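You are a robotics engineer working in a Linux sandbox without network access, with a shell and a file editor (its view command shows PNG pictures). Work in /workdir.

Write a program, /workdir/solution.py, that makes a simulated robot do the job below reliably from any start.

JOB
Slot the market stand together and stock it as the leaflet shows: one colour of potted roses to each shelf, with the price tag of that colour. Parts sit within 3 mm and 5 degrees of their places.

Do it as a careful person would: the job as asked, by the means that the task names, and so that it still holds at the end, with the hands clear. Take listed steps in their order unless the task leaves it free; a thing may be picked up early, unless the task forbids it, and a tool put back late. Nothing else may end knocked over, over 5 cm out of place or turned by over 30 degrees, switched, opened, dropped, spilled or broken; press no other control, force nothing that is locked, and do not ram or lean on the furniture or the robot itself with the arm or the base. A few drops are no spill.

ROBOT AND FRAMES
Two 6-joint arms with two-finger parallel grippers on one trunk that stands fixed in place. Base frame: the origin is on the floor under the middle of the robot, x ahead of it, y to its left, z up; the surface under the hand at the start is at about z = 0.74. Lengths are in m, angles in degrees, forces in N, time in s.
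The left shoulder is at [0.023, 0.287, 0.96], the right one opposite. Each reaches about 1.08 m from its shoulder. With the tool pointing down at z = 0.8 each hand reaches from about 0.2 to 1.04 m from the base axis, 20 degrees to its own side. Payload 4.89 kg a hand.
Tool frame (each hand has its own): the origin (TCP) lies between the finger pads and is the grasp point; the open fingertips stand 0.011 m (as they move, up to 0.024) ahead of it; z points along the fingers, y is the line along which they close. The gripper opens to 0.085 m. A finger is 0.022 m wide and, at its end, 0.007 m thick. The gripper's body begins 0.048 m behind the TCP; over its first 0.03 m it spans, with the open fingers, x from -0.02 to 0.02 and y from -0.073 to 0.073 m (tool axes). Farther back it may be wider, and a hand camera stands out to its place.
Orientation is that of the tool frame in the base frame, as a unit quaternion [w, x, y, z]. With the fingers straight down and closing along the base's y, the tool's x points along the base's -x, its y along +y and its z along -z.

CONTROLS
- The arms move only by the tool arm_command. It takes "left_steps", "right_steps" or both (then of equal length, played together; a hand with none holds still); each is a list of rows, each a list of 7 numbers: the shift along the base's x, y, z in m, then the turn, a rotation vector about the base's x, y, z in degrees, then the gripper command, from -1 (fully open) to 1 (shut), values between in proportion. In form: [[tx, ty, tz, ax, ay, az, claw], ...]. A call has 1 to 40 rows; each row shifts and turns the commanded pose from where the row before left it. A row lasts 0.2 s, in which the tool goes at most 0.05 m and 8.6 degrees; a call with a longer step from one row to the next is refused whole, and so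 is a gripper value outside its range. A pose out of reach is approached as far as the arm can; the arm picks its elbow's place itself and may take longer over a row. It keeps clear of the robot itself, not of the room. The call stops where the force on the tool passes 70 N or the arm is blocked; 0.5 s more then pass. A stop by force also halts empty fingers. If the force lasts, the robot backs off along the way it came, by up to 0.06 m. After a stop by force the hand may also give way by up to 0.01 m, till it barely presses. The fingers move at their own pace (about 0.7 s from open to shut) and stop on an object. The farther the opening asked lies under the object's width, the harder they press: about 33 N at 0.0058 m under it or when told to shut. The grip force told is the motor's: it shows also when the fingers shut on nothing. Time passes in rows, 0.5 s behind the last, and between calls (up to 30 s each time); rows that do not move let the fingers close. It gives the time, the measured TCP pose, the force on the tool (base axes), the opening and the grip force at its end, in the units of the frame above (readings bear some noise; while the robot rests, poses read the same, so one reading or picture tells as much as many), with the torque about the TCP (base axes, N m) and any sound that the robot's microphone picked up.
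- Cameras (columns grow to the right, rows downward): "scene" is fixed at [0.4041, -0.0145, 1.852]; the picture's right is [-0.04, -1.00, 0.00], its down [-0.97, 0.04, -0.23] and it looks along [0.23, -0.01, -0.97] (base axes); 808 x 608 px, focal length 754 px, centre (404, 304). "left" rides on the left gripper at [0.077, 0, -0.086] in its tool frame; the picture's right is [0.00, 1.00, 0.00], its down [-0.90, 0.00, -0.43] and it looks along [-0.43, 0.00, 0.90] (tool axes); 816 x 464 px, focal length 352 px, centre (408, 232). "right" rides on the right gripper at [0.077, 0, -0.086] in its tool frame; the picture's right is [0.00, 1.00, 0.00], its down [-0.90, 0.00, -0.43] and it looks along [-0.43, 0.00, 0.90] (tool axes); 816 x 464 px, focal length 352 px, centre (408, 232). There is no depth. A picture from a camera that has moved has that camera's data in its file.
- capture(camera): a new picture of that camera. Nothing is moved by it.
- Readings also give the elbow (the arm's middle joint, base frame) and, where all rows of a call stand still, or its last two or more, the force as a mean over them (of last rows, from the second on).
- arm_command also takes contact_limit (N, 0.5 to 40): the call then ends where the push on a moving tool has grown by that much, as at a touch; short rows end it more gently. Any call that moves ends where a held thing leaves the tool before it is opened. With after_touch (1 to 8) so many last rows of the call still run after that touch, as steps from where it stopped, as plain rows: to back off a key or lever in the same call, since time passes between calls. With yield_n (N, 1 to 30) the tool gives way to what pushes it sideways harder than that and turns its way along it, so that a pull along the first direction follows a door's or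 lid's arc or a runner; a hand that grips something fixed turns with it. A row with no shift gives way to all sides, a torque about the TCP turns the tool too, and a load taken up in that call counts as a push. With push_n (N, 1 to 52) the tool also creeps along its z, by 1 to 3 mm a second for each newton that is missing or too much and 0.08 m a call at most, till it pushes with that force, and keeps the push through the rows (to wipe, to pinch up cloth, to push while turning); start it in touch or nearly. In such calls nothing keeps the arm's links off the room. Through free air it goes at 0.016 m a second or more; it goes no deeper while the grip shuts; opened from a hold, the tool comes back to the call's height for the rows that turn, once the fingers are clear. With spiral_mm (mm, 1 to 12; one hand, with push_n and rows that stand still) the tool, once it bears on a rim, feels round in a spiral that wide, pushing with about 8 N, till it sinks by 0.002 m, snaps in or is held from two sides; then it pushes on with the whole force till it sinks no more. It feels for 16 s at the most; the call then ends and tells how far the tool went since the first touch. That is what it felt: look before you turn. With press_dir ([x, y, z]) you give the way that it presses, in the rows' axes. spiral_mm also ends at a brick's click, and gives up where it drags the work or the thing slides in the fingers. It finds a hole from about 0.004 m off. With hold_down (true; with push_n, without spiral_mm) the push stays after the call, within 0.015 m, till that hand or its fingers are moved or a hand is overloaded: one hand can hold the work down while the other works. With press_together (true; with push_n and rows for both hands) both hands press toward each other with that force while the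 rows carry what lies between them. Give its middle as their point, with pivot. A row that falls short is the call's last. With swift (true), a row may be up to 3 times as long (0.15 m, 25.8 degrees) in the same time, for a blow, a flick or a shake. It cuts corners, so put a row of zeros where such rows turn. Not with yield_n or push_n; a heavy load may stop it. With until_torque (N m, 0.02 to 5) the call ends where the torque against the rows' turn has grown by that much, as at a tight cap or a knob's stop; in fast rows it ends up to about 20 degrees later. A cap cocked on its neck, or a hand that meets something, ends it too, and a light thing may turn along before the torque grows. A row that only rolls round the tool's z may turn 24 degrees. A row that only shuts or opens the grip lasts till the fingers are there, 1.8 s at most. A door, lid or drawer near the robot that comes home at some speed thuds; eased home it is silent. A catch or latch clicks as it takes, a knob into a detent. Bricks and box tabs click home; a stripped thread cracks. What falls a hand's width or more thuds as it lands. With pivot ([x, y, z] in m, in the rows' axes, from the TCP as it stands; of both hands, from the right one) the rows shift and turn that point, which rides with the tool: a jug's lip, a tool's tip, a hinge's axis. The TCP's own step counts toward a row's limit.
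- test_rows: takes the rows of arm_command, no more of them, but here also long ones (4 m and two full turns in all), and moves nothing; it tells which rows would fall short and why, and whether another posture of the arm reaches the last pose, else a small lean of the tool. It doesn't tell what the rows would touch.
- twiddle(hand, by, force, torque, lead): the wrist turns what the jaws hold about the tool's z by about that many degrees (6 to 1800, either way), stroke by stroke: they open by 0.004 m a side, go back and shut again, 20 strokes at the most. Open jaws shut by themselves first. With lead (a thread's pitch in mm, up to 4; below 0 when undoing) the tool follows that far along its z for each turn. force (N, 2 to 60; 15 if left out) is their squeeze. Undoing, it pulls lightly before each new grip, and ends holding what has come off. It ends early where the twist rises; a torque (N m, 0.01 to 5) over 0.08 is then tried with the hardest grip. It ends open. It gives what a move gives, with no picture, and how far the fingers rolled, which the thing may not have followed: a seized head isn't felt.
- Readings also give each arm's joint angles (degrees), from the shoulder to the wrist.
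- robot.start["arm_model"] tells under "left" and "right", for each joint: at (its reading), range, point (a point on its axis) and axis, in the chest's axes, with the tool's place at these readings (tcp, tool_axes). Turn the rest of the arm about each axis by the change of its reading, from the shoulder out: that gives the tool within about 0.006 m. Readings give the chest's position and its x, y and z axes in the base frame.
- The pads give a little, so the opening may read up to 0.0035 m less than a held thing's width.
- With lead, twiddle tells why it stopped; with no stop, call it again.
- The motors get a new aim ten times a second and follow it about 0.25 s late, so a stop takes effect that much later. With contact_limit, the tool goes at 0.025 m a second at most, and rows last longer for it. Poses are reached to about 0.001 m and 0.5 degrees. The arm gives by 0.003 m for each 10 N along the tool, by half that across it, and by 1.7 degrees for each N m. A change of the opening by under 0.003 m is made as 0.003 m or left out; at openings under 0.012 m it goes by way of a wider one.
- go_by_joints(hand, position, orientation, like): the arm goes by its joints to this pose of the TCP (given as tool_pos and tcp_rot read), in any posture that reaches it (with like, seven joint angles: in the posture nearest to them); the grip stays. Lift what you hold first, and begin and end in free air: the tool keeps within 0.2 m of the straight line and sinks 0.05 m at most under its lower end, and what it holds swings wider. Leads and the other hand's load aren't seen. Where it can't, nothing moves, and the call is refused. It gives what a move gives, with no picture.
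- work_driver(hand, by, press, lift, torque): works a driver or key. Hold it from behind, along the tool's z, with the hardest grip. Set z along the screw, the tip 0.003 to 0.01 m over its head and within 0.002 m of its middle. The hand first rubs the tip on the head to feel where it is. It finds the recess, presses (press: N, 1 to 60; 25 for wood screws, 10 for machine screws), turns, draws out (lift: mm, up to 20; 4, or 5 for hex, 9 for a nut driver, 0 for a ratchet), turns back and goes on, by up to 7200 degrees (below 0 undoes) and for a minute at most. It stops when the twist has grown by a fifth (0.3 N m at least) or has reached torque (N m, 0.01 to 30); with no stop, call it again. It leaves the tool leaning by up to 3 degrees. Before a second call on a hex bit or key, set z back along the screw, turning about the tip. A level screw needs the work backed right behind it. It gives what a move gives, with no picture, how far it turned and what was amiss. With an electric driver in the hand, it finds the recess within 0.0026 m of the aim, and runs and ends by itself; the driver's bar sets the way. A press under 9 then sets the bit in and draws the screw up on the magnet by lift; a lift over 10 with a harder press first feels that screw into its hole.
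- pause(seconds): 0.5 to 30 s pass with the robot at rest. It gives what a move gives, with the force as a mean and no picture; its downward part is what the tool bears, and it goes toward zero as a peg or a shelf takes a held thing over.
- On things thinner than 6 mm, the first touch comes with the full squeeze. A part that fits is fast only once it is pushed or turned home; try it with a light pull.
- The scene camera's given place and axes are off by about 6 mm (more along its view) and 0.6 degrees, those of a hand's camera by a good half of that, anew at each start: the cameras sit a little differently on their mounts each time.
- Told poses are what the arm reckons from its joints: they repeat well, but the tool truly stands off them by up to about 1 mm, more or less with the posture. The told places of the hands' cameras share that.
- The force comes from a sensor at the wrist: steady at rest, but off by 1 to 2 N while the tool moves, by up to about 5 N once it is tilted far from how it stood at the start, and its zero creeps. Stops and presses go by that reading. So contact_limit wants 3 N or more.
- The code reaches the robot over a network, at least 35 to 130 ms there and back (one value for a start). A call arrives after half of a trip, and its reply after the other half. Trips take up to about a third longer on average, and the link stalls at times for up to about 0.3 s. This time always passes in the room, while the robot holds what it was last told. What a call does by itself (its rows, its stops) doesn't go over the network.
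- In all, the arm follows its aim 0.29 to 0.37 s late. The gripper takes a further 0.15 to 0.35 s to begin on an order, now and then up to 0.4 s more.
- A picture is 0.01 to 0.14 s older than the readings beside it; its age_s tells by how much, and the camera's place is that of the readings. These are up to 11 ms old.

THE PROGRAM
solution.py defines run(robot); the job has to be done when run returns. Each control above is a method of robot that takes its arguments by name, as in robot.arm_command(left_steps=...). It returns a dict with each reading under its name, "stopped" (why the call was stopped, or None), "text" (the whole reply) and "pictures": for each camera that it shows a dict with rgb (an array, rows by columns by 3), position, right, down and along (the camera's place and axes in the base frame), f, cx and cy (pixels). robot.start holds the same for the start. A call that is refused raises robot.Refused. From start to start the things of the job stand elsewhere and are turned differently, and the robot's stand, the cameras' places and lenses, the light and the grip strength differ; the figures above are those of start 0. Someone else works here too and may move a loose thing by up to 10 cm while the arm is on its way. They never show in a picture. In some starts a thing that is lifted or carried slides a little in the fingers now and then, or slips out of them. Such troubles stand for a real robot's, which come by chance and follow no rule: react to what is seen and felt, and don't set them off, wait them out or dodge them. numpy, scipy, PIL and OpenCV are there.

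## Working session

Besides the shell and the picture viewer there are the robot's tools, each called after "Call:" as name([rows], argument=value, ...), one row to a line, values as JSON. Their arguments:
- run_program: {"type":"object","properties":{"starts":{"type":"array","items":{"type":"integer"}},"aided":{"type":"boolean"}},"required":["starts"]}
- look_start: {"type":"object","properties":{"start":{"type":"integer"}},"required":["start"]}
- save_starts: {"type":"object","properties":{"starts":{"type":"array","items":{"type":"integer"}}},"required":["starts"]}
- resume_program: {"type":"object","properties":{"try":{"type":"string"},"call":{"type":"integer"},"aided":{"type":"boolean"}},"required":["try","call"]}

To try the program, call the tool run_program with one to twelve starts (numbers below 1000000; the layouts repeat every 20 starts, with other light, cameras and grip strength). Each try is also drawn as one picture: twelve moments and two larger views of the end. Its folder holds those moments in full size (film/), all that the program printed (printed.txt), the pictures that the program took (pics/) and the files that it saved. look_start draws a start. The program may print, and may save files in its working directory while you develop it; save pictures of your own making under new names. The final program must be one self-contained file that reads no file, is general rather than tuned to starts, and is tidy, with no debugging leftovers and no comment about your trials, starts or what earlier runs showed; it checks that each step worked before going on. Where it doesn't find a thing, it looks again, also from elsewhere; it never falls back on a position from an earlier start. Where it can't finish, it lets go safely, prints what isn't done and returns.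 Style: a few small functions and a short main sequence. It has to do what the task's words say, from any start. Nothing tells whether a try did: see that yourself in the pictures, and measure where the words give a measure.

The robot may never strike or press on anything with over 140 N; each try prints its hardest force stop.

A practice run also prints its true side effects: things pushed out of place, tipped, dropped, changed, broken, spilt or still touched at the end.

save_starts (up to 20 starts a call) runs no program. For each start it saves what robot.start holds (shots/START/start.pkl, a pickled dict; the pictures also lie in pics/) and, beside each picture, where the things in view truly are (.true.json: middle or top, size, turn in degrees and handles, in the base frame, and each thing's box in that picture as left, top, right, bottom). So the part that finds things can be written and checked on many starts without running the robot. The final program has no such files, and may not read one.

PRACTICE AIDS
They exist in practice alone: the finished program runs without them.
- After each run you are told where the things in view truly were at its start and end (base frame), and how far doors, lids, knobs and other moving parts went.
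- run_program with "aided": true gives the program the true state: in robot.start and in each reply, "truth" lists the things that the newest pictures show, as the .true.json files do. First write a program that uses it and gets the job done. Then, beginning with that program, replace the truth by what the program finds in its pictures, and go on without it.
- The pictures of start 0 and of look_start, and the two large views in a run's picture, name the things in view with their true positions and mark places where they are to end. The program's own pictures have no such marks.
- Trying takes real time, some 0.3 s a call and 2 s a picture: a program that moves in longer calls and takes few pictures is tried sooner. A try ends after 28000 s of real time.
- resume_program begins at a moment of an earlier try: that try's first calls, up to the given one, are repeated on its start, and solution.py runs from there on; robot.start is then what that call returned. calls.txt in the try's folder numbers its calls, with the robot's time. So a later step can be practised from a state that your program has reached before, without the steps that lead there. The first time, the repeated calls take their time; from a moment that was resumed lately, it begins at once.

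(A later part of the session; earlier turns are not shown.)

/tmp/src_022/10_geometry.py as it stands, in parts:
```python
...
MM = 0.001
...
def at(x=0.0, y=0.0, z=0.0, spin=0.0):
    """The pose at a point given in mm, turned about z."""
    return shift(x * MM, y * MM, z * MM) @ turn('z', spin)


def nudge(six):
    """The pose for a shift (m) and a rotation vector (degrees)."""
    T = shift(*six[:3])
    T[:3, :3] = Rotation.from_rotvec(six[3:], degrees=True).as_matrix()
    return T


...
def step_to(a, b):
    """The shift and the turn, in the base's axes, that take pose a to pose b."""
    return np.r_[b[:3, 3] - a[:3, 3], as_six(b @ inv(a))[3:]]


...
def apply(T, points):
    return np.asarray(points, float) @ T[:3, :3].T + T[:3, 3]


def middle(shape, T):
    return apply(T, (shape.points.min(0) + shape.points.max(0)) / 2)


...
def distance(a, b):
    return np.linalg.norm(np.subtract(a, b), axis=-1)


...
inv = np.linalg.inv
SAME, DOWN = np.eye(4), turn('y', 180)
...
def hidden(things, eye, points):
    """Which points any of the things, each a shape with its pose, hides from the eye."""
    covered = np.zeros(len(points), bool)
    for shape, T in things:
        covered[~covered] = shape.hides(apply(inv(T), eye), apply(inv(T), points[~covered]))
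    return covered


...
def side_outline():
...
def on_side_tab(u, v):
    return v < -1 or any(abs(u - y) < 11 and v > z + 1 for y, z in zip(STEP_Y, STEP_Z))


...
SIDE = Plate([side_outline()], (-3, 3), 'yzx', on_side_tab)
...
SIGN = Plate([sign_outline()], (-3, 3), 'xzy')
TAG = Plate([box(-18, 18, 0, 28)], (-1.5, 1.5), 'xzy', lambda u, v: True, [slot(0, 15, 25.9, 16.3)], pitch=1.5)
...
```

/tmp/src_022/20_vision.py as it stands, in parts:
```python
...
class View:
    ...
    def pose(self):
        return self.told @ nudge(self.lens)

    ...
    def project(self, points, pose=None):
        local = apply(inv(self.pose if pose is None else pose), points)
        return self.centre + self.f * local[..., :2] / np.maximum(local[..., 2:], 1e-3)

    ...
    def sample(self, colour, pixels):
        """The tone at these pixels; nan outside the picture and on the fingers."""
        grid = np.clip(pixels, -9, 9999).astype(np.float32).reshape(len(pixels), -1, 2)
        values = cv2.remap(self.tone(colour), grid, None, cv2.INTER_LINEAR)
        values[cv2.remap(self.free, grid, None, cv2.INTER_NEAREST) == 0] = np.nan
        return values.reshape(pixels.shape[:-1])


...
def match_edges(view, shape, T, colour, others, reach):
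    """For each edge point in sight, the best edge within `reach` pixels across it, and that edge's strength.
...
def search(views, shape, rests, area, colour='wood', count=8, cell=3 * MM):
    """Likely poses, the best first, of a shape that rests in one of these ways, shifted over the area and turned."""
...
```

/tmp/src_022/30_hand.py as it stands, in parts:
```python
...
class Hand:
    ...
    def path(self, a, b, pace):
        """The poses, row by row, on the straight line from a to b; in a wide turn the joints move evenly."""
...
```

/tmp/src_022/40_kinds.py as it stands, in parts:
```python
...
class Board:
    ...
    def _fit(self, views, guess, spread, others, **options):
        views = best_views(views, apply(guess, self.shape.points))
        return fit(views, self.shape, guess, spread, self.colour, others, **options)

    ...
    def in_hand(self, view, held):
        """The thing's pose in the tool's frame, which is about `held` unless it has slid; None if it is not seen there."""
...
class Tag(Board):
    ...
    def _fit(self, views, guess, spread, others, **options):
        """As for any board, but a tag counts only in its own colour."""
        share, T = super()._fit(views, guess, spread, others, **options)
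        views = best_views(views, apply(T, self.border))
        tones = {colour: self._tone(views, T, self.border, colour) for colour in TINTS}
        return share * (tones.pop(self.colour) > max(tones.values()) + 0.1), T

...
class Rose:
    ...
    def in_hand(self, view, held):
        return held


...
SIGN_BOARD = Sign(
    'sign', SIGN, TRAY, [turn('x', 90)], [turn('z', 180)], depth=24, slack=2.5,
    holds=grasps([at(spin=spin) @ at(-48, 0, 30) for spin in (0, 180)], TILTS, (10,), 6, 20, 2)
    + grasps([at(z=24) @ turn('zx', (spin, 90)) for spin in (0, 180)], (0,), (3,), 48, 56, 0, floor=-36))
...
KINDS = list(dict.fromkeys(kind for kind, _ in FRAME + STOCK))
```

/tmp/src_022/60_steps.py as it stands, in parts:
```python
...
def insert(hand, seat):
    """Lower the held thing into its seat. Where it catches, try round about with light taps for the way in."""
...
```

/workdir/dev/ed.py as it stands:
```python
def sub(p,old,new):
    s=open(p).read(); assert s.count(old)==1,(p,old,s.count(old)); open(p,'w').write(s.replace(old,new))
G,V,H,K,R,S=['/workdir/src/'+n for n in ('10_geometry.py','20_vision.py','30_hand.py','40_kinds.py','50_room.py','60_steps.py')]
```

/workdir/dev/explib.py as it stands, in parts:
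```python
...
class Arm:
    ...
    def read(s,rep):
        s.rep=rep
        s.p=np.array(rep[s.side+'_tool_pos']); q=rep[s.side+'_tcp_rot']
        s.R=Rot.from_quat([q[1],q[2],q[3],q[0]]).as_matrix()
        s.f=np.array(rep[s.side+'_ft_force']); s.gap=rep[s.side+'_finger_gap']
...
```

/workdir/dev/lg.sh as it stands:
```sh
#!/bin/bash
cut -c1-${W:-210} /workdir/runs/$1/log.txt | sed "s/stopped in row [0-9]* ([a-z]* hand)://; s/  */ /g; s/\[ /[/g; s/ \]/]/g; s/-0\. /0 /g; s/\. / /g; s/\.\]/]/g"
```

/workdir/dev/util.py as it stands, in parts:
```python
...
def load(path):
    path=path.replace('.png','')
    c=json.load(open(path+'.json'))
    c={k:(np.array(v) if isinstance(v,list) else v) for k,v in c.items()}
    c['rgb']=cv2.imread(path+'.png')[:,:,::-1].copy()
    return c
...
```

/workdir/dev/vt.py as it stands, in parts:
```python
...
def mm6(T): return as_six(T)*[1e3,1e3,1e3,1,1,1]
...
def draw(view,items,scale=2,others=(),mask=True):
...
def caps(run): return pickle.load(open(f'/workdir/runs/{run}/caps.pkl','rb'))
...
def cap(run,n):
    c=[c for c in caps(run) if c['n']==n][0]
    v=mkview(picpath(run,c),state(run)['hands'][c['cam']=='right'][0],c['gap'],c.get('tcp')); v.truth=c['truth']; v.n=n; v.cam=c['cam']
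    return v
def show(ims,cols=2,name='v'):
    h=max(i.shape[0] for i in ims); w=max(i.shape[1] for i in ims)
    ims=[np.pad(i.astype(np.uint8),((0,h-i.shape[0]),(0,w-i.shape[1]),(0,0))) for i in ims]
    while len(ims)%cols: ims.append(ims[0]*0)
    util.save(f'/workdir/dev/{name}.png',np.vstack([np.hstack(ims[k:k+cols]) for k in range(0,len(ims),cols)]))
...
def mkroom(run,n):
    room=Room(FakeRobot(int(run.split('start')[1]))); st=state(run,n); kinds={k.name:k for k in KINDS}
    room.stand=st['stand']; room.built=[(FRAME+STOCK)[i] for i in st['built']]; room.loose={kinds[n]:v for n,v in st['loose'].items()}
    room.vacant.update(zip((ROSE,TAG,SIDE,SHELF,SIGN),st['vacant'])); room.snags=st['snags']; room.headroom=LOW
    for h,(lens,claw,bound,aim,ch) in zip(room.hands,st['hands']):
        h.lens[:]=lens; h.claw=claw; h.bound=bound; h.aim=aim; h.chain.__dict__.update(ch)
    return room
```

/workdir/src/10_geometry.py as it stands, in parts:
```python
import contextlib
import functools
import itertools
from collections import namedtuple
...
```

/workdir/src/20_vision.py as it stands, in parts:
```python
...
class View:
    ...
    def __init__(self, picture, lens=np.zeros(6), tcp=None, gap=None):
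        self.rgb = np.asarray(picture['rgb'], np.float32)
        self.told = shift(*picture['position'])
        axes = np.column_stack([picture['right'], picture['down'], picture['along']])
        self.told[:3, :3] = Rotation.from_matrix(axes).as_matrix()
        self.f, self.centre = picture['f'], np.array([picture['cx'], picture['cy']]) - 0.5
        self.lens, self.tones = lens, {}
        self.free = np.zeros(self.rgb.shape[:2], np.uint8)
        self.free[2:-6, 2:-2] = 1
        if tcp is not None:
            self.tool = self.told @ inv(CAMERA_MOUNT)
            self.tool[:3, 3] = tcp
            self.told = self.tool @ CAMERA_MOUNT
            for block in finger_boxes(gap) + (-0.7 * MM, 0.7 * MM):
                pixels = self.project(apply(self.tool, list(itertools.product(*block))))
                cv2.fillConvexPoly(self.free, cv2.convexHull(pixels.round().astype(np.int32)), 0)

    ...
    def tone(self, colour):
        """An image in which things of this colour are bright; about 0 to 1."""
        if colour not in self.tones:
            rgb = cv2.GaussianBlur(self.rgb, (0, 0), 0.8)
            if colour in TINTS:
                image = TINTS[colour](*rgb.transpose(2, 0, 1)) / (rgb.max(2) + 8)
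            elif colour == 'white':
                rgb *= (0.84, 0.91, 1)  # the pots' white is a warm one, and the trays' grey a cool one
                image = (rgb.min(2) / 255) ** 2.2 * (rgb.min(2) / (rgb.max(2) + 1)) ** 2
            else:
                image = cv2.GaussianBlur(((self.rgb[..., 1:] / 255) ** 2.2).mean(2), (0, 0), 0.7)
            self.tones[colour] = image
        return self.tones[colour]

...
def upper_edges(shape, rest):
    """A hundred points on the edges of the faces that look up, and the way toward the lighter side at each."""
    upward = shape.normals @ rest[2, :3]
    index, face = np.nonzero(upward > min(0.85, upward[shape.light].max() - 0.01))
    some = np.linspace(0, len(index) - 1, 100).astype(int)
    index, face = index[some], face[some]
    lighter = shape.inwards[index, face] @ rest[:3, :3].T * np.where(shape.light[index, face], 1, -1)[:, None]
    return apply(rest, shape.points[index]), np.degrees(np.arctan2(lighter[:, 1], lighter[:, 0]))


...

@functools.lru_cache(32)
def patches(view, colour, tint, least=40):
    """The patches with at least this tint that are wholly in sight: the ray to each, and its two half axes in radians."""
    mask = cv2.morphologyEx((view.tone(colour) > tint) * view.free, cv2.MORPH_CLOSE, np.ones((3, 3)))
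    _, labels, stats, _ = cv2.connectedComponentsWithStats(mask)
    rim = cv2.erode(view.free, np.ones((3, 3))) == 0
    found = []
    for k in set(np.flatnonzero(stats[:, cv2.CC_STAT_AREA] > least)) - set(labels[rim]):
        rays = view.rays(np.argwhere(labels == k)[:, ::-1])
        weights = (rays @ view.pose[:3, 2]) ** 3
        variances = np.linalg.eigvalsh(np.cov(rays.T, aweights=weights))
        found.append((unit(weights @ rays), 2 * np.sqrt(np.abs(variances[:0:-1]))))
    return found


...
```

View /workdir/dev/v.png

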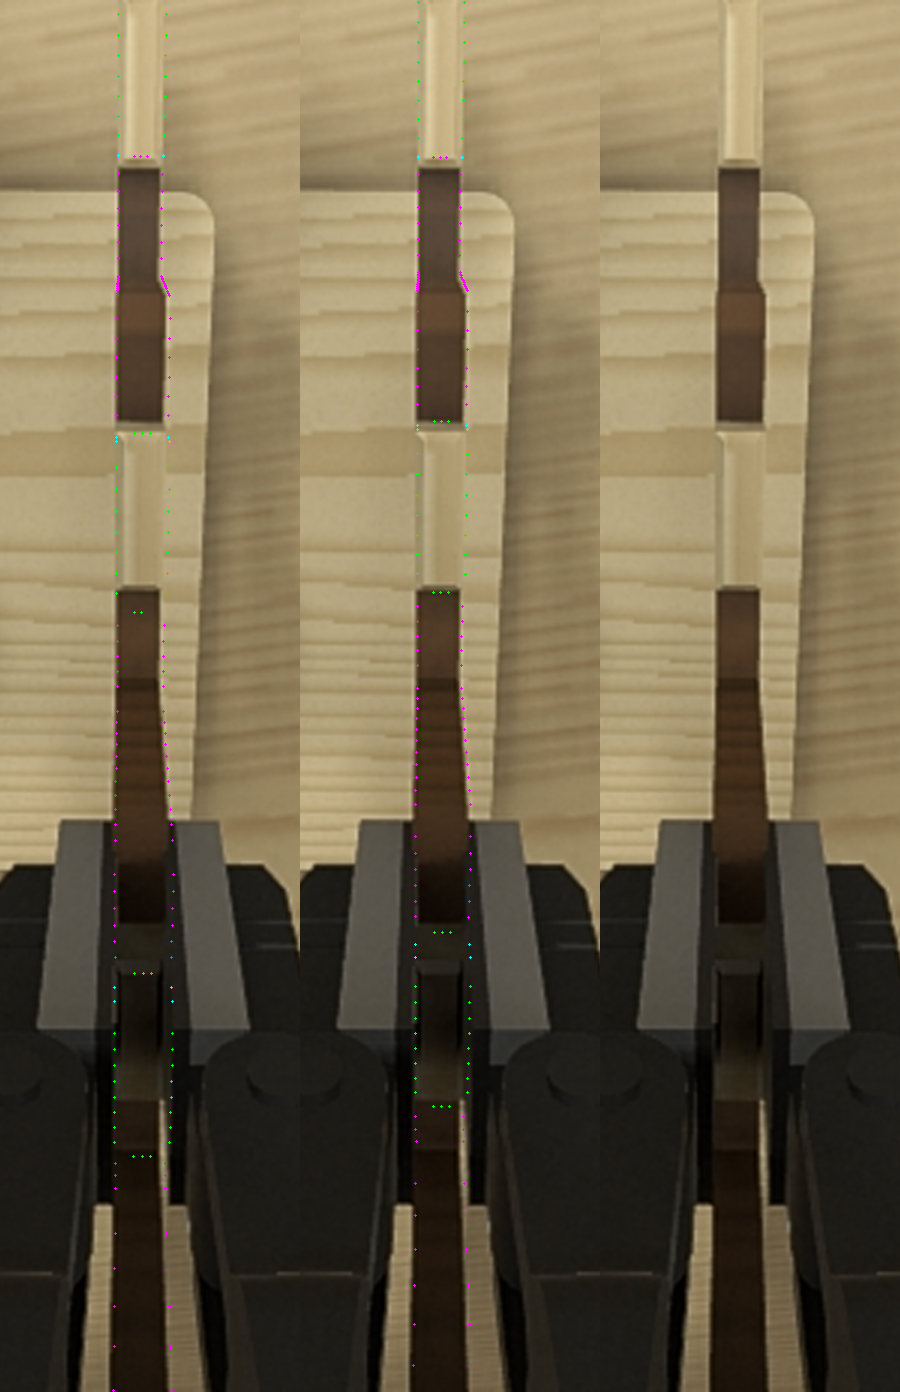

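```bash
cd /workdir && python3 - <<'E'
exec(open('/workdir/dev/vt.py').read())
R='022_start66'; v=cap(R,152); k=SIGN_BOARD; room=mkroom(R,152)
g=[g for g in k.grasps if np.abs(mm6(g.pose@DOWN)-[-48,0,44,0,0,0]).max()<1][0]; held=inv(g.pose)
h=k.in_hand(v,held); print(step_to(held,h)*[1e3,1e3,1e3,1,1,1])
ims=[draw(cap(R,148),[(SIGN,room.loose[k][0])],1,mask=False),draw(v,[(SIGN,v.tool@h)],1,mask=False),cap(R,165).rgb,cap(R,169).rgb]
show(ims,2)
E
```

```text
[ 6.64  0.29  2.72  0.01  3.93 -0.12]
```

View /workdir/dev/v.png

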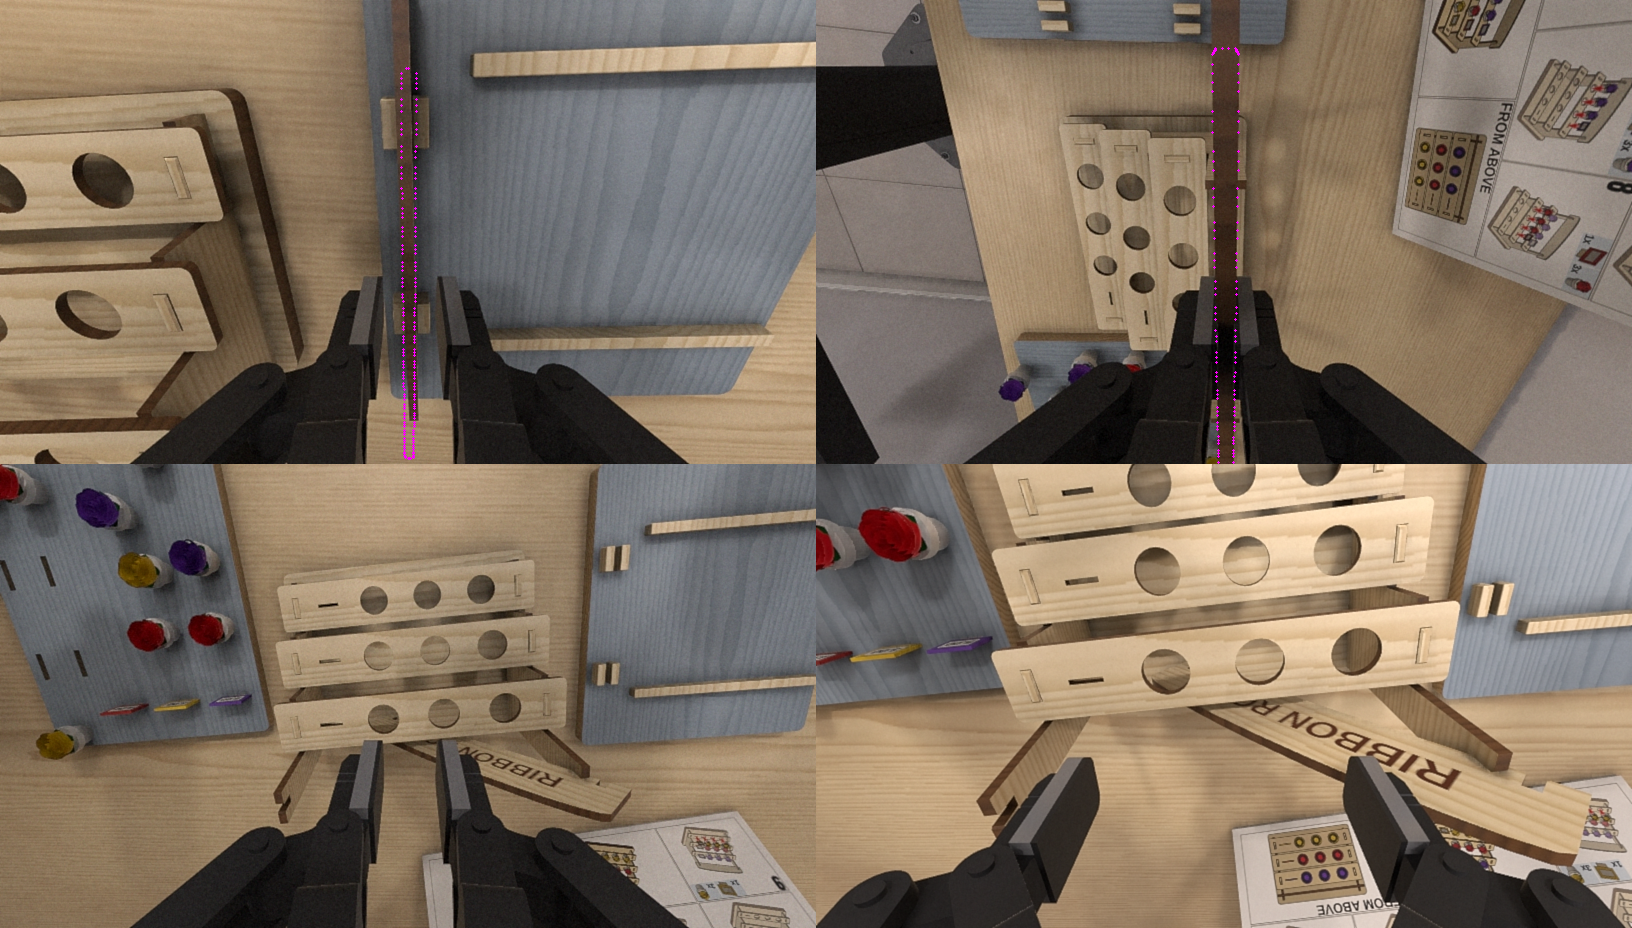

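```bash
cd /workdir && grep -ao "^\[[0-9 ]*\] \(stock\|rescan\)\|'sign': \[\[[^]]*\]\]\|LACKS.*" runs/022_start66/log.txt | head -12 | tr '\n' ' '; echo; python3 - <<'E'
exec(open('/workdir/dev/vt.py').read())
for p in sorted(glob.glob('/workdir/runs/0[12]*/state_*.pkl')):
    R=p.split('/')[3]
    ps=sorted(int(q.split('_')[-1][:-4]) for q in glob.glob(f'/workdir/runs/{R}/state_*.pkl'))
    if int(p.split('_')[-1][:-4])!=ps[0]: continue
    try: st=pickle.load(open(p,'rb'))
    except Exception as e: continue
    if not st['loose'].get('sign') or len(st['loose']['shelf'])<3: continue
    sh=min(st['loose']['shelf'],key=lambda T:T[1,3]); d=apply(inv(sh),st['loose']['sign'][0][:3,3])*1e3
    print(R[:3]+'_'+R[9:],'%.0f'%d[0],end=' | ')
E
```

```text
[34 57] stock LACKS ['sign', 'purple rose', 'red rose', 'yellow rose'] [46 97] rescan LACKS ['sign', 'yellow rose'] [56 119] rescan LACKS ['sign'] [62 126] stock LACKS ['sign'] [68 140] stock 'sign': [[673, 193, 758, 3]] LACKS [] [134 304] rescan 
010_0 0 | 011_0 0 | 012_0 0 | 013_0 0 | 014_0 0 | 014_13 0 | 014_2 -0 | 014_3 0 | 014_8 -0 | 015_5 0 | 016_21 -0 | 016_22 -0 | 016_24 0 | 016_28 0 | 016_31 0 | 016_32 0 | 016_33 -0 | 016_34 0 | 016_35 -0 | 016_37 -0 | 016_38 0 | 016_39 0 | 017_0 0 | 017_10 0 | 017_13 -0 | 017_16 0 | 017_21 0 | 017_28 0 | 017_3 -0 | 017_37 0 | 017_38 -0 | 017_6 -0 | 017_7 0 | 017_9 -0 | 020_12 -0 | 020_14 -0 | 020_18 1 | 020_19 -0 | 020_41 -0 | 020_42 -1 | 020_43 0 | 020_44 0 | 020_45 0 | 020_51 0 | 020_55 -0 | 020_57 -0 | 021_12 -0 | 021_60 0 | 021_63 0 | 021_68 0 | 021_70 0 | 022_19 -0 | 022_42 -1 | 022_60 19 | 022_63 0 | 022_66 41 | 022_68 -0 | 022_70 0 | 022_76 -0 | 
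```

```bash
cd /workdir && python3 - <<'E'
import sys,re; sys.path.insert(0,'dev')
from ed import *
sub(V,"    upward = shape.normals @ rest[2, :3]\n    index, face = np.nonzero(upward > min(0.85, upward[shape.light].max() - 0.01))\n","    index, face = np.nonzero(shape.normals @ rest[2, :3] > 0.85 * np.abs(rest[2, :3]).max())\n")
sub(V,"        self.rgb = np.asarray(picture['rgb'], np.float32)\n","        self.rgb = np.asarray(picture['rgb'], np.uint8)\n")
sub(V,"            rgb = cv2.GaussianBlur(self.rgb, (0, 0), 0.8)\n","            raw = self.rgb.astype(np.float32)\n            rgb = cv2.GaussianBlur(raw, (0, 0), 0.8)\n")
sub(V,"((self.rgb[..., 1:] / 255) ** 2.2)","((raw[..., 1:] / 255) ** 2.2)")
sub(V,"        self.lens, self.tones = lens, {}\n","        self.lens, self.tones = lens, {}\n")
sub(V,'''@functools.lru_cache(32)
def patches(view, colour, tint, least=40):
    """The patches with at least this tint that are wholly in sight: the ray to each, and its two half axes in radians."""
''','''def patches(view, colour, tint, least=40):
    """The patches with at least this tint that are wholly in sight: the ray to each, and its two half axes in radians."""
    if (colour, tint, least) in view.found:
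        return view.found[colour, tint, least]
''')
sub(V,"    found = []\n    for k in set(np.flatnonzero(stats","    found = view.found[colour, tint, least] = []\n    for k in set(np.flatnonzero(stats")
sub(V,"        self.lens, self.tones = lens, {}\n","        self.lens, self.tones, self.found = lens, {}, {}\n")
sub(G,"import functools\n","")
open('dev/t43.py','w').write('''"""in-hand dataset -> dev/inhand.pkl"""
exec(open('/workdir/dev/vt.py').read())
import re
kinds={k.name:k for k in KINDS}; out=[]
for f in sorted(glob.glob('/workdir/runs/*/log.txt')):
    R=f.split('/')[3]
    if R[:3]<'015' or R[:3] in('018','019'): continue
    cs={c['n']:c for c in caps(R)}; g=None
    for l in open(f,errors='ignore'):
        m=re.search(r' plan .* grasp \\[([^\\]]*)\\]',l)
        if m: g=np.array(m[1].split(),float)
        m=re.match(r'\\[(\\d+) \\d+\\]\\s+in_hand ([a-z ]*?) (\\[.*|None)',l)
        if m and g is not None:
            n=int(m[1]); k=kinds[m[2]]; G=nudge(g*[MM,MM,MM,1,1,1])@DOWN
            gs=min([*k.grasps,*k.regrasps],key=lambda q:np.abs(q.pose-G).sum()+20*distance(q.pose[:3,3],G[:3,3])); g=None
            if n not in cs or np.abs(gs.pose-G).max()>.03: continue
            v=cap(R,n); held=inv(gs.pose); mid=middle(k.shape,held); tr=None
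            if k.shape is TAG: mid=apply(held,(0,0,9*MM))
            for t in v.truth or []:
                p=apply(inv(v.tool),t['centre'])-mid
                if k.name.split()[-1] in t['name'].split()[1:] and np.linalg.norm(p)<.03: tr=p*1e3
            out.append((R,n,k.name,held,tr,m[3]))
pickle.dump(out,open('/workdir/dev/inhand.pkl','wb'))
for name in ('side','shelf','sign','tag'):
    S=[o for o in out if o[2].endswith(name)]; T=np.array([o[4] for o in S if o[4] is not None]).reshape(-1,3)
    print(name,len(S),len(T),np.median(T,0) if len(T) else '')
    for o in S:
        if o[4] is not None and np.abs(o[4]-np.median(T,0)).max()>2 or o[4] is None and (o[5]=='None' or np.abs(np.array(o[5].strip('[]').split(),float)).max()>2): print('  ',o[0],o[1],o[4] if o[4] is None else o[4].round(),re.sub(' +',' ',o[5]))
''')
E
timeout 570 python3 dev/t43.py
```

```text
side 103 103 [-0.13 -0.02  0.25]
   016_start39 60 [2. 1. 0.] [ 0. 0.2 0.1 0.1 -0. -0. ]
   017_start10 54 [-1. -0.  5.] [0.7 0.2 3.8 0.1 0.6 0. ]
   017_start28 52 [ 1.  0. -3.] [ 0.1 -0.3 -0. -0.1 0. -0. ]
   020_start41 50 [-2.  1. 12.] [-0. -0.4 6.2 0.2 0.4 -0.3]
   020_start51 50 [ 0. -0.  8.] [-0.1 -0.1 0.1 0. -0. -0. ]
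   020_start55 73 [  1.  -0. -12.] [ 1.2 0.2 -0.2 0.1 0.3 -0. ]
   022_start60 124 [-3. -1. -1.] [-5.4 -1.4 -1.5 0.7 -0.5 0.5]
   022_start66 86 [-0. -0.  4.] [ 0.7 0.5 -0. -0. 0.1 -0.1]
   022_start76 74 [-0.  1.  8.] [-0.9 -0.2 0.2 -0.1 -0.2 0. ]
shelf 132 132 [-0.01  0.03  0.63]
   016_start21 80 [-2.  0.  1.] [ 0. 0.3 1. -0. 0. -0.1]
   016_start22 109 [-0. -1.  5.] [ 0.2 0.5 2.6 0. 0.3 -0. ]
   016_start31 101 [-0.  1.  3.] [ 0.2 -0.3 2.8 0. 2.2 0.1]
   017_start10 67 [-1.  0.  4.] [ 0.1 -0.1 2.8 0. 0. 0.1]
   017_start10 97 [1. 0. 5.] [-0.1 -0.1 3.9 -0. -0.2 0.1]
   017_start3 91 [ 0. -0.  5.] [ 0.2 0. 5.5 0.1 -0.1 0. ]
   020_start51 190 [-0.  0.  5.] [-0. -0.1 4.9 -0. 0.2 0. ]
   021_start70 192 [2. 0. 9.] None
   022_start70 105 [1. 0. 5.] [ 0.1 -0.2 5.1 0.9 0.4 0. ]
sign 40 0 
   017_start3 103 None [ 2.1 0. 3. 0. 2.4 -0. ]
   020_start51 215 None [ 2.3 -0. 1.3 0. 2.7 0. ]
   022_start63 123 None [ 1.7 0.1 2.9 -0. 1.6 -0. ]
   022_start66 152 None [ 6.6 0.3 2.6 0. 4.1 -0.1]
tag 115 77 [ 0.08 -0.    0.97]
   016_start24 186 None [-0.9 -0.3 1.9 0. -5.5 -0.2]
   016_start24 302 [ 2. -0.  1.] [ 0.5 -0.2 -0.1 0. 0.2 0. ]
   016_start31 223 [-1. -0.  4.] [ 1.9 0.1 0.7 -0. -0.2 0. ]
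   016_start32 154 None [-0.3 0.4 0.4 -0.1 -2.7 -0.1]
   016_start32 205 [2. 0. 1.] [ 0.2 0.4 0.1 -0.1 -0. 0.1]
   016_start33 213 None [-0.2 -0.1 0.4 0.1 -2.7 -0.1]
   016_start35 164 None None
   016_start37 401 None [ 0.3 0. -1.1 0. -3.8 -0.3]
   016_start38 366 None [-0.9 -0.1 1.4 0.1 -2.5 -0.1]
   017_start38 180 None [ 6.4 -0.3 -3.6 0.2 21. 0. ]
   020_start18 236 [ 1. -0.  6.] [ 0.6 -0.4 4.9 0.1 -0.2 0.3]
   020_start55 272 [-0.  0.  3.] [ 0.7 0.1 0.6 -0. -1.7 -0. ]
   022_start60 635 [ 3. -0. -1.] [ 2.4 -0.1 0.2 0.1 2.2 0. ]
```

```bash
cd /workdir && for a in 020_start51:50 020_start41:50 020_start55:73 022_start66:86 017_start10:54; do r=${a%:*}; n=${a#*:}; echo "== $a"; W=110 dev/lg.sh $r | awk -F'[][ ]' -v n=$n '$2>=n-4 && $2<=n+200' | grep -aE "CL5 \[|TROUBLE|inserted|in_hand|CL4" | awk '{print} /inserted/{exit}' | head -9; done
```

```text
== 020_start51:50
[47 99] r 15 CL5 [788 -488.8 862.6] F [0 0.3 0.5] gap 20.0 
[50 105] in_hand side [-0.1 -0.1 0.1 0 0 -0]
[52 113] r 8 CL4 e [0.1 0 6.7 -0.1 0.2 -0.1] F [-1.2 -0.2 1.9] gap 5.9 TOUCH
[68 144] TROUBLE in insert it does not go in None
[70 147] in_hand side [0.3 0.4 0.1 -0.2 0 0.1]
[72 156] r 8 CL4 e [-0.6 0.5 6.5 -0.1 -0.3 0.1] F [-0.2 0.2 1] gap 5.9 TOUCH
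[88 187] TROUBLE in insert it does not go in None
[90 189] in_hand side [0 0 0 -0.1 0 -0]
[92 198] r 8 CL4 e [-0.2 0 6.4 0.1 -0.1 -0.1] F [-0.6 -0.4 1.2] gap 5.9 TOUCH
== 020_start41:50
[47 101] r 15 CL5 [794.3 -358.2 862.6] F [0 -0.2 0.3] gap 19.9 
[50 107] in_hand side [0 -0.4 6.2 0.2 0.4 -0.3]
[53 117] r 8 CL4 e [0 0.8 7 0 0.1 -0] F [0.5 -0.1 0.4] gap 6.1 TOUCH
[61 132] r 4 CL4 e [0.2 -0.2 5.4 -0.5 -0.2 0.2] F [0.5 0.4 0.3] gap 6.1 TOUCH
[74 156] r 4 CL4 e [-0.6 -0.7 5.2 0.4 -0.1 -0.1] F [0.6 0.1 0.3] gap 6.1 TOUCH
[90 188] TROUBLE in insert it does not go in None
[92 190] in_hand side [1.2 0.5 -0.1 -0.3 0.3 0]
[94 199] r 8 CL4 e [0.2 0.1 5.3 0.1 0 0.2] F [0.3 -0.9 0.7] gap 6.1 TOUCH
[110 230] TROUBLE in insert it does not go in None
== 020_start55:73
[70 161] l 15 CL5 [678 36.7 862.7] F [-0.1 -0.1 0.8] gap 19.5 
[73 165] in_hand side [1.2 0.2 -0.2 0.1 0.3 -0]
[75 174] l 8 CL4 e [-0.4 0.1 -1.4 -0.1 0.1 0.1] F [-1 -0.4 0.7] gap 6.1 
[75 174] inserted side calls 2 [-0.4 0.1 -1.4 -0.1 0.1 0.1] early 0.0
== 022_start66:86
[83 184] r 15 CL5 [662.5 -400.6 862.4] F [-0.4 0.1 0.4] gap 20.0 
[86 189] in_hand side [0.7 0.5 0 0 0.1 -0.1]
[88 199] r 8 CL4 e [0 0.5 2 -0.1 0.3 -0.1] F [-1 0.1 1.4] gap 6.0 TOUCH
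[88 199] inserted side calls 2 [0 0.5 2 -0.1 0.3 -0.1] early 0.0
== 017_start10:54
[51 109] r 15 CL5 [735.1 -296.8 863.6] F [-0.7 0.5 -0.1] gap 20.0 
[54 114] in_hand side [0.7 0.2 3.8 0.1 0.6 0]
[56 123] r 8 CL4 e [-0.4 -0.1 1.5 0 0.2 -0] F [1.1 1.1 2.6] gap 6.0 
[56 123] inserted side calls 2 [-0.4 -0.1 1.5 0 0.2 -0] early 0.0
```

```bash
cd /workdir && cat > dev/t44.py <<'E'
exec(open('/workdir/dev/vt.py').read())
D=pickle.load(open('/workdir/dev/inhand.pkl','rb')); kinds={k.name:k for k in KINDS}
def support(view,shape,T,colour,way):
    points,pixels,across,strength=match_edges(view,shape,T,colour,(),2)
    here=view.project(apply(T,points)); pull=np.abs(((view.project(apply(T,points)+MM*way)-here)*across).sum(1))**2
    miss=((pixels-here)*across).sum(1)
    return np.sum(pull*np.clip(strength/0.15,0,1)*np.exp(-(miss/1.5)**2))/(pull.sum()+1e-9)
name=sys.argv[1]; rng=np.random.default_rng(0)
for R,n,kn,held,tr,old in D:
    if not kn.endswith(name): continue
    odd=tr is not None and abs(tr[2])>2.4
    if not odd and rng.random()>.12: continue
    v=cap(R,n); k=kinds[kn]; row=[]
    for far in range(-2,17):
        sh,T=k._fit([v],v.tool@at(z=far)@held,k.play,(),frame=v.tool)
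        row.append(support(v,k.shape,T,k.colour,v.tool[:3,2]))
    print(R[:3]+'_'+R[9:],n,'true',None if tr is None else round(tr[2]),'best',np.argmax(row)-2,' '.join('%2d'%(100*r) for r in row))
E
python3 dev/t44.py side
```

```text
016_21 50 true 1 best 0  9 61 69 22  6  6  2  0  0  0  0  0  2  4  1  4  3  2  2
016_21 64 true -1 best -2 34 21 17  9  7  7  7  7  6  7  6 20 24  4  2  3  4  7  5
016_31 60 true 0 best 0  7 13 48 41 13 20 12 10  1  1  2  4  6  2  3  2  3  4  2
016_32 52 true 0 best 0 16 15 48 48 20  7  1  0  0  0  0  0  0  1  1  1  2  1  0
016_37 92 true 0 best -1 21 88 79 31  8  3  1  1  1  0  6  4  6  3  9  3  1  4  4
017_10 54 true 5 best 5 12  8  6  8  5  4  5 60 34 13 13 14  4  1  1  1  1  1  1
017_28 52 true -3 best -2 25 21 24 16  5  3  3  4  8  4  2  3  4  2  3  4 18 20 18
020_12 40 true 0 best 0 25 50 63 28 16  4  3  3  2  2  3  3  2  2 20  8  2  6 11
020_18 67 true 1 best 0 10  8 16 10 10 11  6  0  0  0  0  0  0  0  0  0  0  0  0
020_41 50 true 12 best 2  7  7  9  6 59 45 18 19  9  8  8  8 16 32 31 27 20  9 12
020_43 54 true 1 best -1  9 45 38 11 13  6  1  0  1  1  1  0  0  0  0  1  0  1  0
020_45 62 true 0 best 0 13 76 85 66 20 22  7  1  0  1  1  1  2  1  4  1  3  1  2
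020_51 50 true 8 best 8  4  5 15 36 36 17  6  7  9 61 69 38 12 12 14  9  3  0  0
020_55 73 true -12 best 5  5  3  2 10  1  6  1 54 34  1  0 10  4  2  6 13  3  1  1
021_12 40 true -1 best 0 17 46 59 41 18  5  3  2  2  3  4  2  2  7 13  3  2  7  9
022_63 40 true 0 best 1 15  7 32 63 40 12  8  0  0  0  0  1  0  1  0  0  2  1  0
022_66 86 true 4 best 4  5  4  9  9  8 18 29 11  9  0  0  0  0  0  0  0  0  0  0
022_68 72 true 0 best -1 57 57 14  9  3  2  3  4  4  5  3  5  7  5  4  7 10  4  3
022_76 74 true 8 best 8  1  2  3 14 17 11  5  7  5  6 47 37 16 10 11  7  0  0  0
```

```bash
cd /workdir && python3 - <<'E'
import glob,re
rows={}
for f in sorted(glob.glob('runs/*/log.txt')):
    R=f.split('/')[1]
    if R[:3]<'015' or R[:3] in('018','019'): continue
    kind=None; want=False
    for l in open(f,errors='ignore'):
        m=re.search(r'in_hand ([a-z ]*?) (\[.*\]|None)',l)
        if m: kind=m[1].split()[-1]; ih=m[2]; want=True
        m=re.search(r'CL4 e \[([^\]]*)\] F \[([^\]]*)\]',l)
        if m and want:
            want=False; e=[float(x) for x in m[1].split()]; rows.setdefault(kind,[]).append((e[2],R[:3]+'_'+R[9:],re.sub(' +',' ',ih)))
for k in ('side','sign','shelf'):
    print(k,len(rows[k]),'first contacts:',' '.join('%.1f'%r[0] for r in sorted(rows[k])[::6]))
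    for r in sorted(rows[k]):
        if r[0]>1.7 and not (k=='side' and r[1] in('022_76','020_51','020_41')): print('   ',*r)
E
```

```text
side 109 first contacts: -1.4 -0.3 -0.2 -0.1 -0.1 0.0 0.1 0.1 0.2 0.3 0.5 6.1 7.4 10.1 10.3 10.5 10.6 10.8 12.5
    2.0 022_66 [ 0.7 0.5 -0. -0. 0.1 -0.1]
    9.7 017_10 [ 0.1 0.3 -0.2 0.1 0.1 0.1]
    9.8 017_37 [ 0.1 0.1 -0.1 -0. -0. 0. ]
    10.0 017_7 [-0.3 -0.4 0.1 0.1 -0.1 0.3]
    10.1 017_16 [ 0. -0.3 0.1 0. -0. -0. ]
    10.1 022_19 [-1. 0.1 0. 0.1 -0.1 -0. ]
    10.1 022_63 [-0.7 0.3 0.2 0. -0.2 0.2]
    10.1 022_68 [-0.4 -0.3 -0.1 -0.1 -0. 0. ]
    10.2 020_42 [-0.9 -0.2 0.5 0. -0.3 0. ]
    10.3 016_33 [-0.1 -0.2 -0. -0. 0. -0.1]
    10.3 017_28 [ 0.1 -0.3 -0. -0.1 0. -0. ]
    10.3 017_3 [ 0.1 0.1 0.1 0.1 -0. 0.1]
    10.3 022_60 [-0.4 -0.1 -0. -0. -0.1 -0. ]
    10.4 020_45 [ 0.5 -0.3 -0.1 -0.1 0.2 -0. ]
    10.4 021_63 [-0.2 0.2 0.2 -0. -0.2 0.2]
    10.5 017_0 [ 0. 0.1 -0. 0.1 -0.1 -0. ]
    10.5 020_43 [-0.1 -0.2 -0.3 -0.1 0.1 -0. ]
    10.5 020_55 [ 0.6 0. -0.4 -0. 0.3 -0.2]
    10.5 022_42 [ 0.5 -0.2 -0.3 -0. 0.2 -0. ]
    10.6 016_24 [ 0. -0.2 -0.2 -0.1 0.1 -0. ]
    10.6 016_31 [-0.2 0. 0.1 0.1 -0.1 -0.1]
    10.6 016_35 [ 0.1 0.3 -0. 0.2 0.1 0.2]
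    10.6 017_6 [-0.6 -0.2 0.1 -0. -0.1 -0. ]
    10.6 017_9 [ 0.2 -0. -0. 0. 0.1 -0.1]
    10.7 016_38 [-0.4 0.1 0. -0.2 -0. -0.2]
    10.7 017_21 [-0.1 -0. -0.2 0. 0.1 -0.1]
    10.8 016_21 [ 0.2 0. -0.2 0. 0.1 -0. ]
    10.8 020_18 [ 0.6 -0.3 -0.3 -0.1 0.3 -0.2]
    10.8 021_70 [ 0.3 -0. -0.1 -0. 0.1 0.1]
    10.9 021_68 [-0.1 -0.2 -0.3 -0.1 0.2 0. ]
    11.2 022_70 [-0.1 -0.1 -0.3 0. 0.2 0.1]
    11.9 016_34 [-0.1 -0.1 -0.2 -0. 0.1 -0.1]
    12.1 016_21 [-0. 0.1 -0.2 -0.1 0.1 -0.1]
    12.2 017_21 [-0.5 -0.1 -0.3 -0.1 0.1 -0.2]
sign 44 first contacts: -1.1 -0.1 0.0 0.1 0.2 1.9 12.2 13.6
    1.9 020_51 [ 2.3 -0. 1.3 0. 2.7 0. ]
    9.4 022_60 [ 0.2 0.1 -0. 0. 0.1 -0. ]
    9.9 022_60 [ 0.1 0.2 -0. 0. 0.1 -0.1]
    10.4 016_33 [-0.2 -0.1 0. -0. -0. -0.1]
    11.1 022_60 [ 0.2 -0.2 -0. 0.2 0.1 0.1]
    11.2 022_60 [ 7.3 -0.4 2.9 0.2 6.2 0.2]
    12.2 022_68 [-0. 0.2 -0. 0. 0. -0. ]
    12.8 020_41 [ 0. 0.4 -0. 0. 0.1 0.1]
    12.9 016_28 [-0.4 0.3 -0.1 0. -0.1 0. ]
    13.2 017_21 [-0.1 0.2 0. 0. -0. 0.2]
    13.5 016_24 [-0. -0.1 -0. -0. 0. 0.1]
    13.5 020_18 [ 0.3 -0.1 -0.1 0. 0.1 0. ]
    13.6 022_60 [11. 0.1 12.8 0. 8.5 -0.1]
    13.8 022_66 [ 6.6 0.3 2.6 0. 4.1 -0.1]
shelf 134 first contacts: -1.3 -0.7 -0.5 -0.4 -0.3 -0.1 -0.0 0.1 0.2 0.3 0.4 0.5 0.6 0.7 0.9 1.7 2.6 3.5 4.1 6.2 6.5 7.1 8.0
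    1.8 016_21 [ 0. 0.3 1. -0. 0. -0.1]
    1.9 016_37 [ 0. 0.5 -0.5 0. -0. 0.2]
    1.9 020_43 [-0.3 0.3 1.2 0.1 -0. -0.3]
    1.9 022_70 [ 0.1 -0.2 5.1 0.9 0.4 0. ]
    2.6 020_14 [ 0.1 -0.1 0.2 0. 0. -0.1]
    2.6 020_14 [ 0.4 -0.1 0.3 -0. -0.2 -0.1]
    2.7 016_33 [-0.2 -0.1 0.6 -0.1 -0. -0.2]
    2.8 016_32 [-0.2 0.3 0.2 0.1 -0. 0.3]
    2.9 016_31 [ 0.1 -0.2 0.7 0. -0.2 -0. ]
    3.2 020_45 [ 0. -0.1 0.1 -0. -0. -0.1]
    3.3 017_16 [-0.2 -0.2 0.6 0. 0.2 -0. ]
    3.5 017_0 [ 0. 0.2 -0.3 0. 0.1 0.1]
    3.5 017_10 [-0.1 -0.1 3.9 -0. -0.2 0.1]
    3.5 020_42 [ 0.1 0.3 0.2 -0. 0. -0. ]
    3.7 017_13 [-0.1 0.1 0. -0. -0.2 -0. ]
    3.8 016_37 [-0.3 0.5 -0.6 -0. -0.3 0.2]
    4.0 017_38 [-0.1 0.3 -0.3 0. 0.1 0.5]
    4.1 017_6 [-0.2 -0. -0.4 0. -0. -0.1]
    4.4 017_10 [ 0.1 -0.1 -0.3 0. 0. 0.3]
    5.5 016_33 [ 0.2 -0.1 0.6 -0. -0.2 0. ]
    5.6 022_63 [ 0.3 0. 0.5 -0. -0. 0.3]
    5.9 016_35 [-0.2 0.1 0.5 0.1 -0.2 0.2]
    6.1 020_57 [-0.1 -0.1 0.6 -0. 0.1 0.1]
    6.2 017_9 [-0.1 0.6 -0.1 -0.1 -0.3 0.1]
    6.3 015_5 [-0. -0.1 -0.1 -0. 0.1 -0.1]
    6.3 016_34 [-0.1 -1.4 0.6 0.1 0.1 -0.1]
    6.4 016_31 [ 0.2 -0.3 2.8 0. 2.2 0.1]
    6.4 017_13 [ 0.2 0.2 0.2 -0. -0.1 -0.1]
    6.5 016_28 [ 0.3 0.3 0.1 0. -0.1 0.1]
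    6.5 016_28 [-0.1 0.3 0.1 0. 0. -0.1]
    6.5 016_39 [-0.3 0.6 -0.2 -0. -0.2 0.1]
    6.7 017_38 [ 0.2 0.3 -0.2 0. -0.1 -0.1]
    6.8 016_34 [ 0.1 -1.4 0.6 0.1 0. -0.3]
    6.9 020_44 [ 0.1 -0. 2.3 0. 0.1 0. ]
    7.0 017_7 [ 0.2 -0.1 0.2 0.1 -0.1 -0.1]
    7.1 017_37 [ 0.1 0.5 -0.9 0.1 0. 0.2]
    7.2 017_28 [-0.5 0.1 -0.2 0. -0. 0.2]
    7.3 016_22 [ 0.2 0.5 2.6 0. 0.3 -0. ]
    7.4 016_32 [ 0.3 0.5 0.3 0.1 -0.2 -0.3]
    7.5 020_41 [ 0.5 0.6 -1.4 0. -0.1 -0.3]
    7.9 021_70 [0.3 0. 5.8 0. 0.1 0.1]
    8.0 016_24 [-0.3 -0. -0.5 -0. -0.1 -0.1]
    8.6 020_44 [-0.2 0.2 -0.2 -0. -0.1 -0. ]
```

```bash
cd /workdir && cat > dev/t45.py <<'E'
exec(open('/workdir/dev/vt.py').read())
D=pickle.load(open('/workdir/dev/inhand.pkl','rb')); kinds={k.name:k for k in KINDS}
ring=np.array(side_outline())[13:]; ring=np.array(side_outline()); ring=ring[[i for i,p in enumerate(ring)][-19:]]
pts=np.vstack([np.linspace(a,b,int(distance(a,b))+1)[1:-1] for a,b in zip(ring,ring[1:])]); crest=np.c_[np.zeros(len(pts)),pts]*MM
pale=np.array([on_side_tab(u,v+.9) for u,v in pts])
def shading(view,T):
    tones=view.sample('wood',view.project(apply(T,crest)))
    seen=~np.isnan(tones)&~hidden([(SIDE,T)],view.eye,apply(T,crest))
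    return np.corrcoef(np.sqrt(tones[seen]),pale[seen])[0,1]
for R,n,kn,held,tr,old in D:
    if kn!='side': continue
    v=cap(R,n); fars=np.arange(-4,24); row=[shading(v,v.tool@at(z=far)@held) for far in fars]
    b=fars[np.argmax(row)]
    if abs(b)>1 or abs(tr[2])>1.5: print(R[:3]+'_'+R[9:],n,'true',round(tr[2]),'best',b,' '.join('%2d'%(100*r) for r in row[::2]))
E
python3 dev/t45.py
```

```text
016_21 64 true -1 best -3 73 78 68 52 37 25 22 22 23 26 28 31 31 30
016_24 68 true 0 best -2 72 73 71 66 60 55 54 52 50 49 47 45 44 45
016_28 52 true 0 best -4 75 73 68 62 58 55 54 52 51 49 47 46 43 42
016_28 64 true -1 best -4 81 77 73 67 62 58 45 38 30 25 24 26 29 29
016_31 48 true 0 best -4 63 61 57 54 53 51 50 49 48 48 48 47 45 45
016_32 40 true 0 best -3 68 70 63 55 46 39 36 34 32 31 29 27 26 27
016_32 52 true 0 best -3 68 68 67 64 61 59 57 55 53 52 50 49 48 46
016_33 58 true 0 best -2 66 67 66 62 57 55 54 53 51 50 49 48 47 46
016_33 70 true -1 best -2 55 55 54 52 49 46 43 42 41 41 40 40 39 39
016_34 76 true 1 best -3 57 57 56 53 50 48 47 45 45 44 43 42 42 40
016_35 48 true 1 best -4 70 69 66 64 59 55 52 51 49 48 48 46 46 45
016_35 60 true 1 best -4 68 66 64 61 56 52 48 47 45 44 43 41 41 40
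016_37 104 true 0 best -3 58 58 56 53 49 47 46 45 43 43 42 41 41 41
016_38 68 true -1 best -4 68 66 63 58 52 49 47 45 43 39 38 36 34 33
016_38 82 true 0 best -4 60 58 56 53 49 46 43 40 38 35 34 33 32 32
016_39 72 true 1 best -3 60 61 59 55 52 49 48 46 45 44 42 42 41 39
017_0 40 true 1 best -3 65 65 64 59 53 49 46 45 44 43 42 41 40 40
017_0 52 true 1 best -3 60 60 60 57 53 50 46 44 43 42 41 40 40 39
017_10 40 true 0 best -2 69 69 62 52 42 34 29 26 24 22 20 20 19 17
017_10 54 true 5 best -4 62 59 58 57 56 54 49 45 42 42 40 38 37 37
017_13 58 true 1 best -4 65 64 61 56 51 48 46 44 41 40 39 37 35 34
017_13 70 true 0 best -4 55 52 49 46 41 38 35 34 33 33 32 31 30 30
017_16 60 true 0 best -4 59 58 55 52 50 48 47 46 44 44 44 43 42 42
017_21 74 true 0 best -2 77 78 75 70 63 58 57 54 52 49 47 45 43 43
017_21 88 true 0 best -2 69 80 73 59 44 28 21 21 23 26 29 33 34 33
017_28 40 true 0 best -4 78 77 76 73 68 62 57 53 50 48 45 43 41 38
017_28 52 true -3 best -4 77 73 68 62 58 51 41 35 28 26 28 28 29 32
017_3 40 true 0 best -4 75 73 70 65 60 56 55 53 51 50 48 46 45 43
017_3 52 true 0 best -4 59 57 54 49 44 41 38 37 36 36 36 35 35 35
017_37 68 true 1 best -4 69 68 66 63 60 59 58 57 55 55 53 52 51 50
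017_37 80 true 0 best -2 57 58 57 54 50 48 46 45 44 43 43 42 41 42
017_38 46 true 0 best -4 70 67 64 59 53 50 49 46 43 41 39 37 35 34
017_38 58 true 0 best -4 61 58 56 52 47 42 40 37 35 34 33 32 31 31
017_6 62 true 0 best -3 70 70 67 62 59 57 55 53 51 49 47 46 44 42
017_6 74 true 1 best -2 58 59 58 53 49 46 44 42 41 40 38 37 37 36
017_7 58 true 0 best -4 75 73 70 65 60 56 54 52 50 48 46 45 43 41
017_7 72 true 1 best -4 65 62 58 53 48 45 43 41 40 39 38 37 36 35
017_9 58 true 1 best -4 74 72 68 65 60 56 54 52 51 50 49 47 45 43
017_9 70 true -1 best -4 62 59 56 53 48 43 39 38 38 38 37 37 36 34
020_12 40 true 0 best -2 75 76 71 63 55 47 41 38 35 32 29 28 26 25
020_12 52 true 1 best -4 63 62 60 57 53 50 48 46 45 43 42 42 41 40
020_14 68 true -1 best -3 66 66 65 62 59 57 56 55 54 53 52 51 50 48
020_14 81 true 0 best -3 57 58 57 55 52 49 47 46 45 44 43 42 42 41
020_18 50 true 1 best 2 57 60 61 62 61 59 57 55 52 51 50 49 47 45
020_19 60 true 0 best -2 66 67 67 64 60 58 57 56 55 52 51 50 48 46
020_41 50 true 12 best 6 71 72 71 71 71 74 71 69 67 66 63 59 57 55
020_41 128 true 1 best -4 81 78 67 54 42 41 46 47 38 39 41 35 31 30
020_42 72 true -1 best -2 74 77 71 62 51 41 32 26 20 17 16 17 17 17
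020_43 54 true 1 best -3 58 59 58 55 52 49 48 47 45 44 44 44 42 42
020_44 66 true 0 best -4 69 68 65 60 56 53 51 49 48 47 45 44 44 42
020_44 78 true 1 best -4 80 80 76 70 63 60 57 54 51 49 46 44 43 42
020_45 62 true 0 best -4 70 68 66 62 58 55 54 51 49 48 46 45 44 42
020_45 74 true 0 best -4 65 62 59 54 50 48 46 44 43 42 40 40 39 38
020_51 50 true 8 best 8 62 61 59 60 62 63 63 61 58 55 54 53 52 51
020_51 152 true 0 best -4 71 70 68 64 59 55 54 52 50 48 48 46 44 42
020_51 164 true 0 best -4 59 57 54 52 50 47 45 43 42 42 42 43 43 42
020_55 73 true -12 best -4 58 56 55 53 51 47 44 41 39 38 36 35 35 35
020_57 71 true 1 best -4 56 55 55 52 49 45 43 42 40 39 38 36 36 35
021_12 40 true -1 best -2 75 77 72 63 55 47 41 39 35 31 29 28 25 24
021_12 52 true 0 best -4 63 62 61 57 53 50 48 46 45 44 43 42 41 40
021_63 40 true 0 best -4 71 70 69 66 59 54 52 50 47 45 44 42 40 39
021_63 56 true 0 best -4 59 57 55 51 45 40 38 37 36 35 35 34 33 34
021_68 40 true 0 best -2 74 74 71 66 61 57 56 53 51 49 47 45 44 44
021_68 53 true 0 best -3 80 82 72 61 50 41 34 27 21 20 20 21 21 22
021_70 40 true 1 best -3 67 65 58 52 46 40 38 36 34 32 32 30 28 29
021_70 54 true 0 best -4 64 63 60 55 51 50 49 47 46 44 43 43 41 40
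022_19 60 true -1 best -2 67 68 67 64 62 59 57 56 53 52 51 50 47 46
022_42 60 true 0 best -2 77 77 75 69 64 60 58 55 53 51 48 45 43 43
numpy/lib/_function_base_impl.py:571: RuntimeWarning: Mean of empty slice.
  avg = a.mean(axis, **keepdims_kw)
numpy/_core/_methods.py:136: RuntimeWarning: invalid value encountered in divide
  ret = um.true_divide(
numpy/lib/_function_base_impl.py:3057: RuntimeWarning: Degrees of freedom <= 0 for slice
  c = cov(x, y, rowvar, dtype=dtype)
numpy/lib/_function_base_impl.py:2914: RuntimeWarning: divide by zero encountered in divide
  c *= np.true_divide(1, fact)
numpy/lib/_function_base_impl.py:2914: RuntimeWarning: invalid value encountered in multiply
  c *= np.true_divide(1, fact)
numpy/lib/_function_base_impl.py:3065: RuntimeWarning: invalid value encountered in divide
  c /= stddev[:, None]
numpy/lib/_function_base_impl.py:3066: RuntimeWarning: invalid value encountered in divide
  c /= stddev[None, :]
Traceback (most recent call last):
  File "/workdir/dev/t45.py", line 14, in <module>
    if abs(b)>1 or abs(tr[2])>1.5: print(R[:3]+'_'+R[9:],n,'true',round(tr[2]),'best',b,' '.join('%2d'%(100*r) for r in row[::2]))
                                                                                        ~~~~~~~~^^^^^^^^^^^^^^^^^^^^^^^^^^^^^^^^^
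  File "/workdir/dev/t45.py", line 14, in <genexpr>
    if abs(b)>1 or abs(tr[2])>1.5: print(R[:3]+'_'+R[9:],n,'true',round(tr[2]),'best',b,' '.join('%2d'%(100*r) for r in row[::2]))
                                                                                                 ~~~~~^^~~~~~~
ValueError: cannot convert float NaN to integer
```

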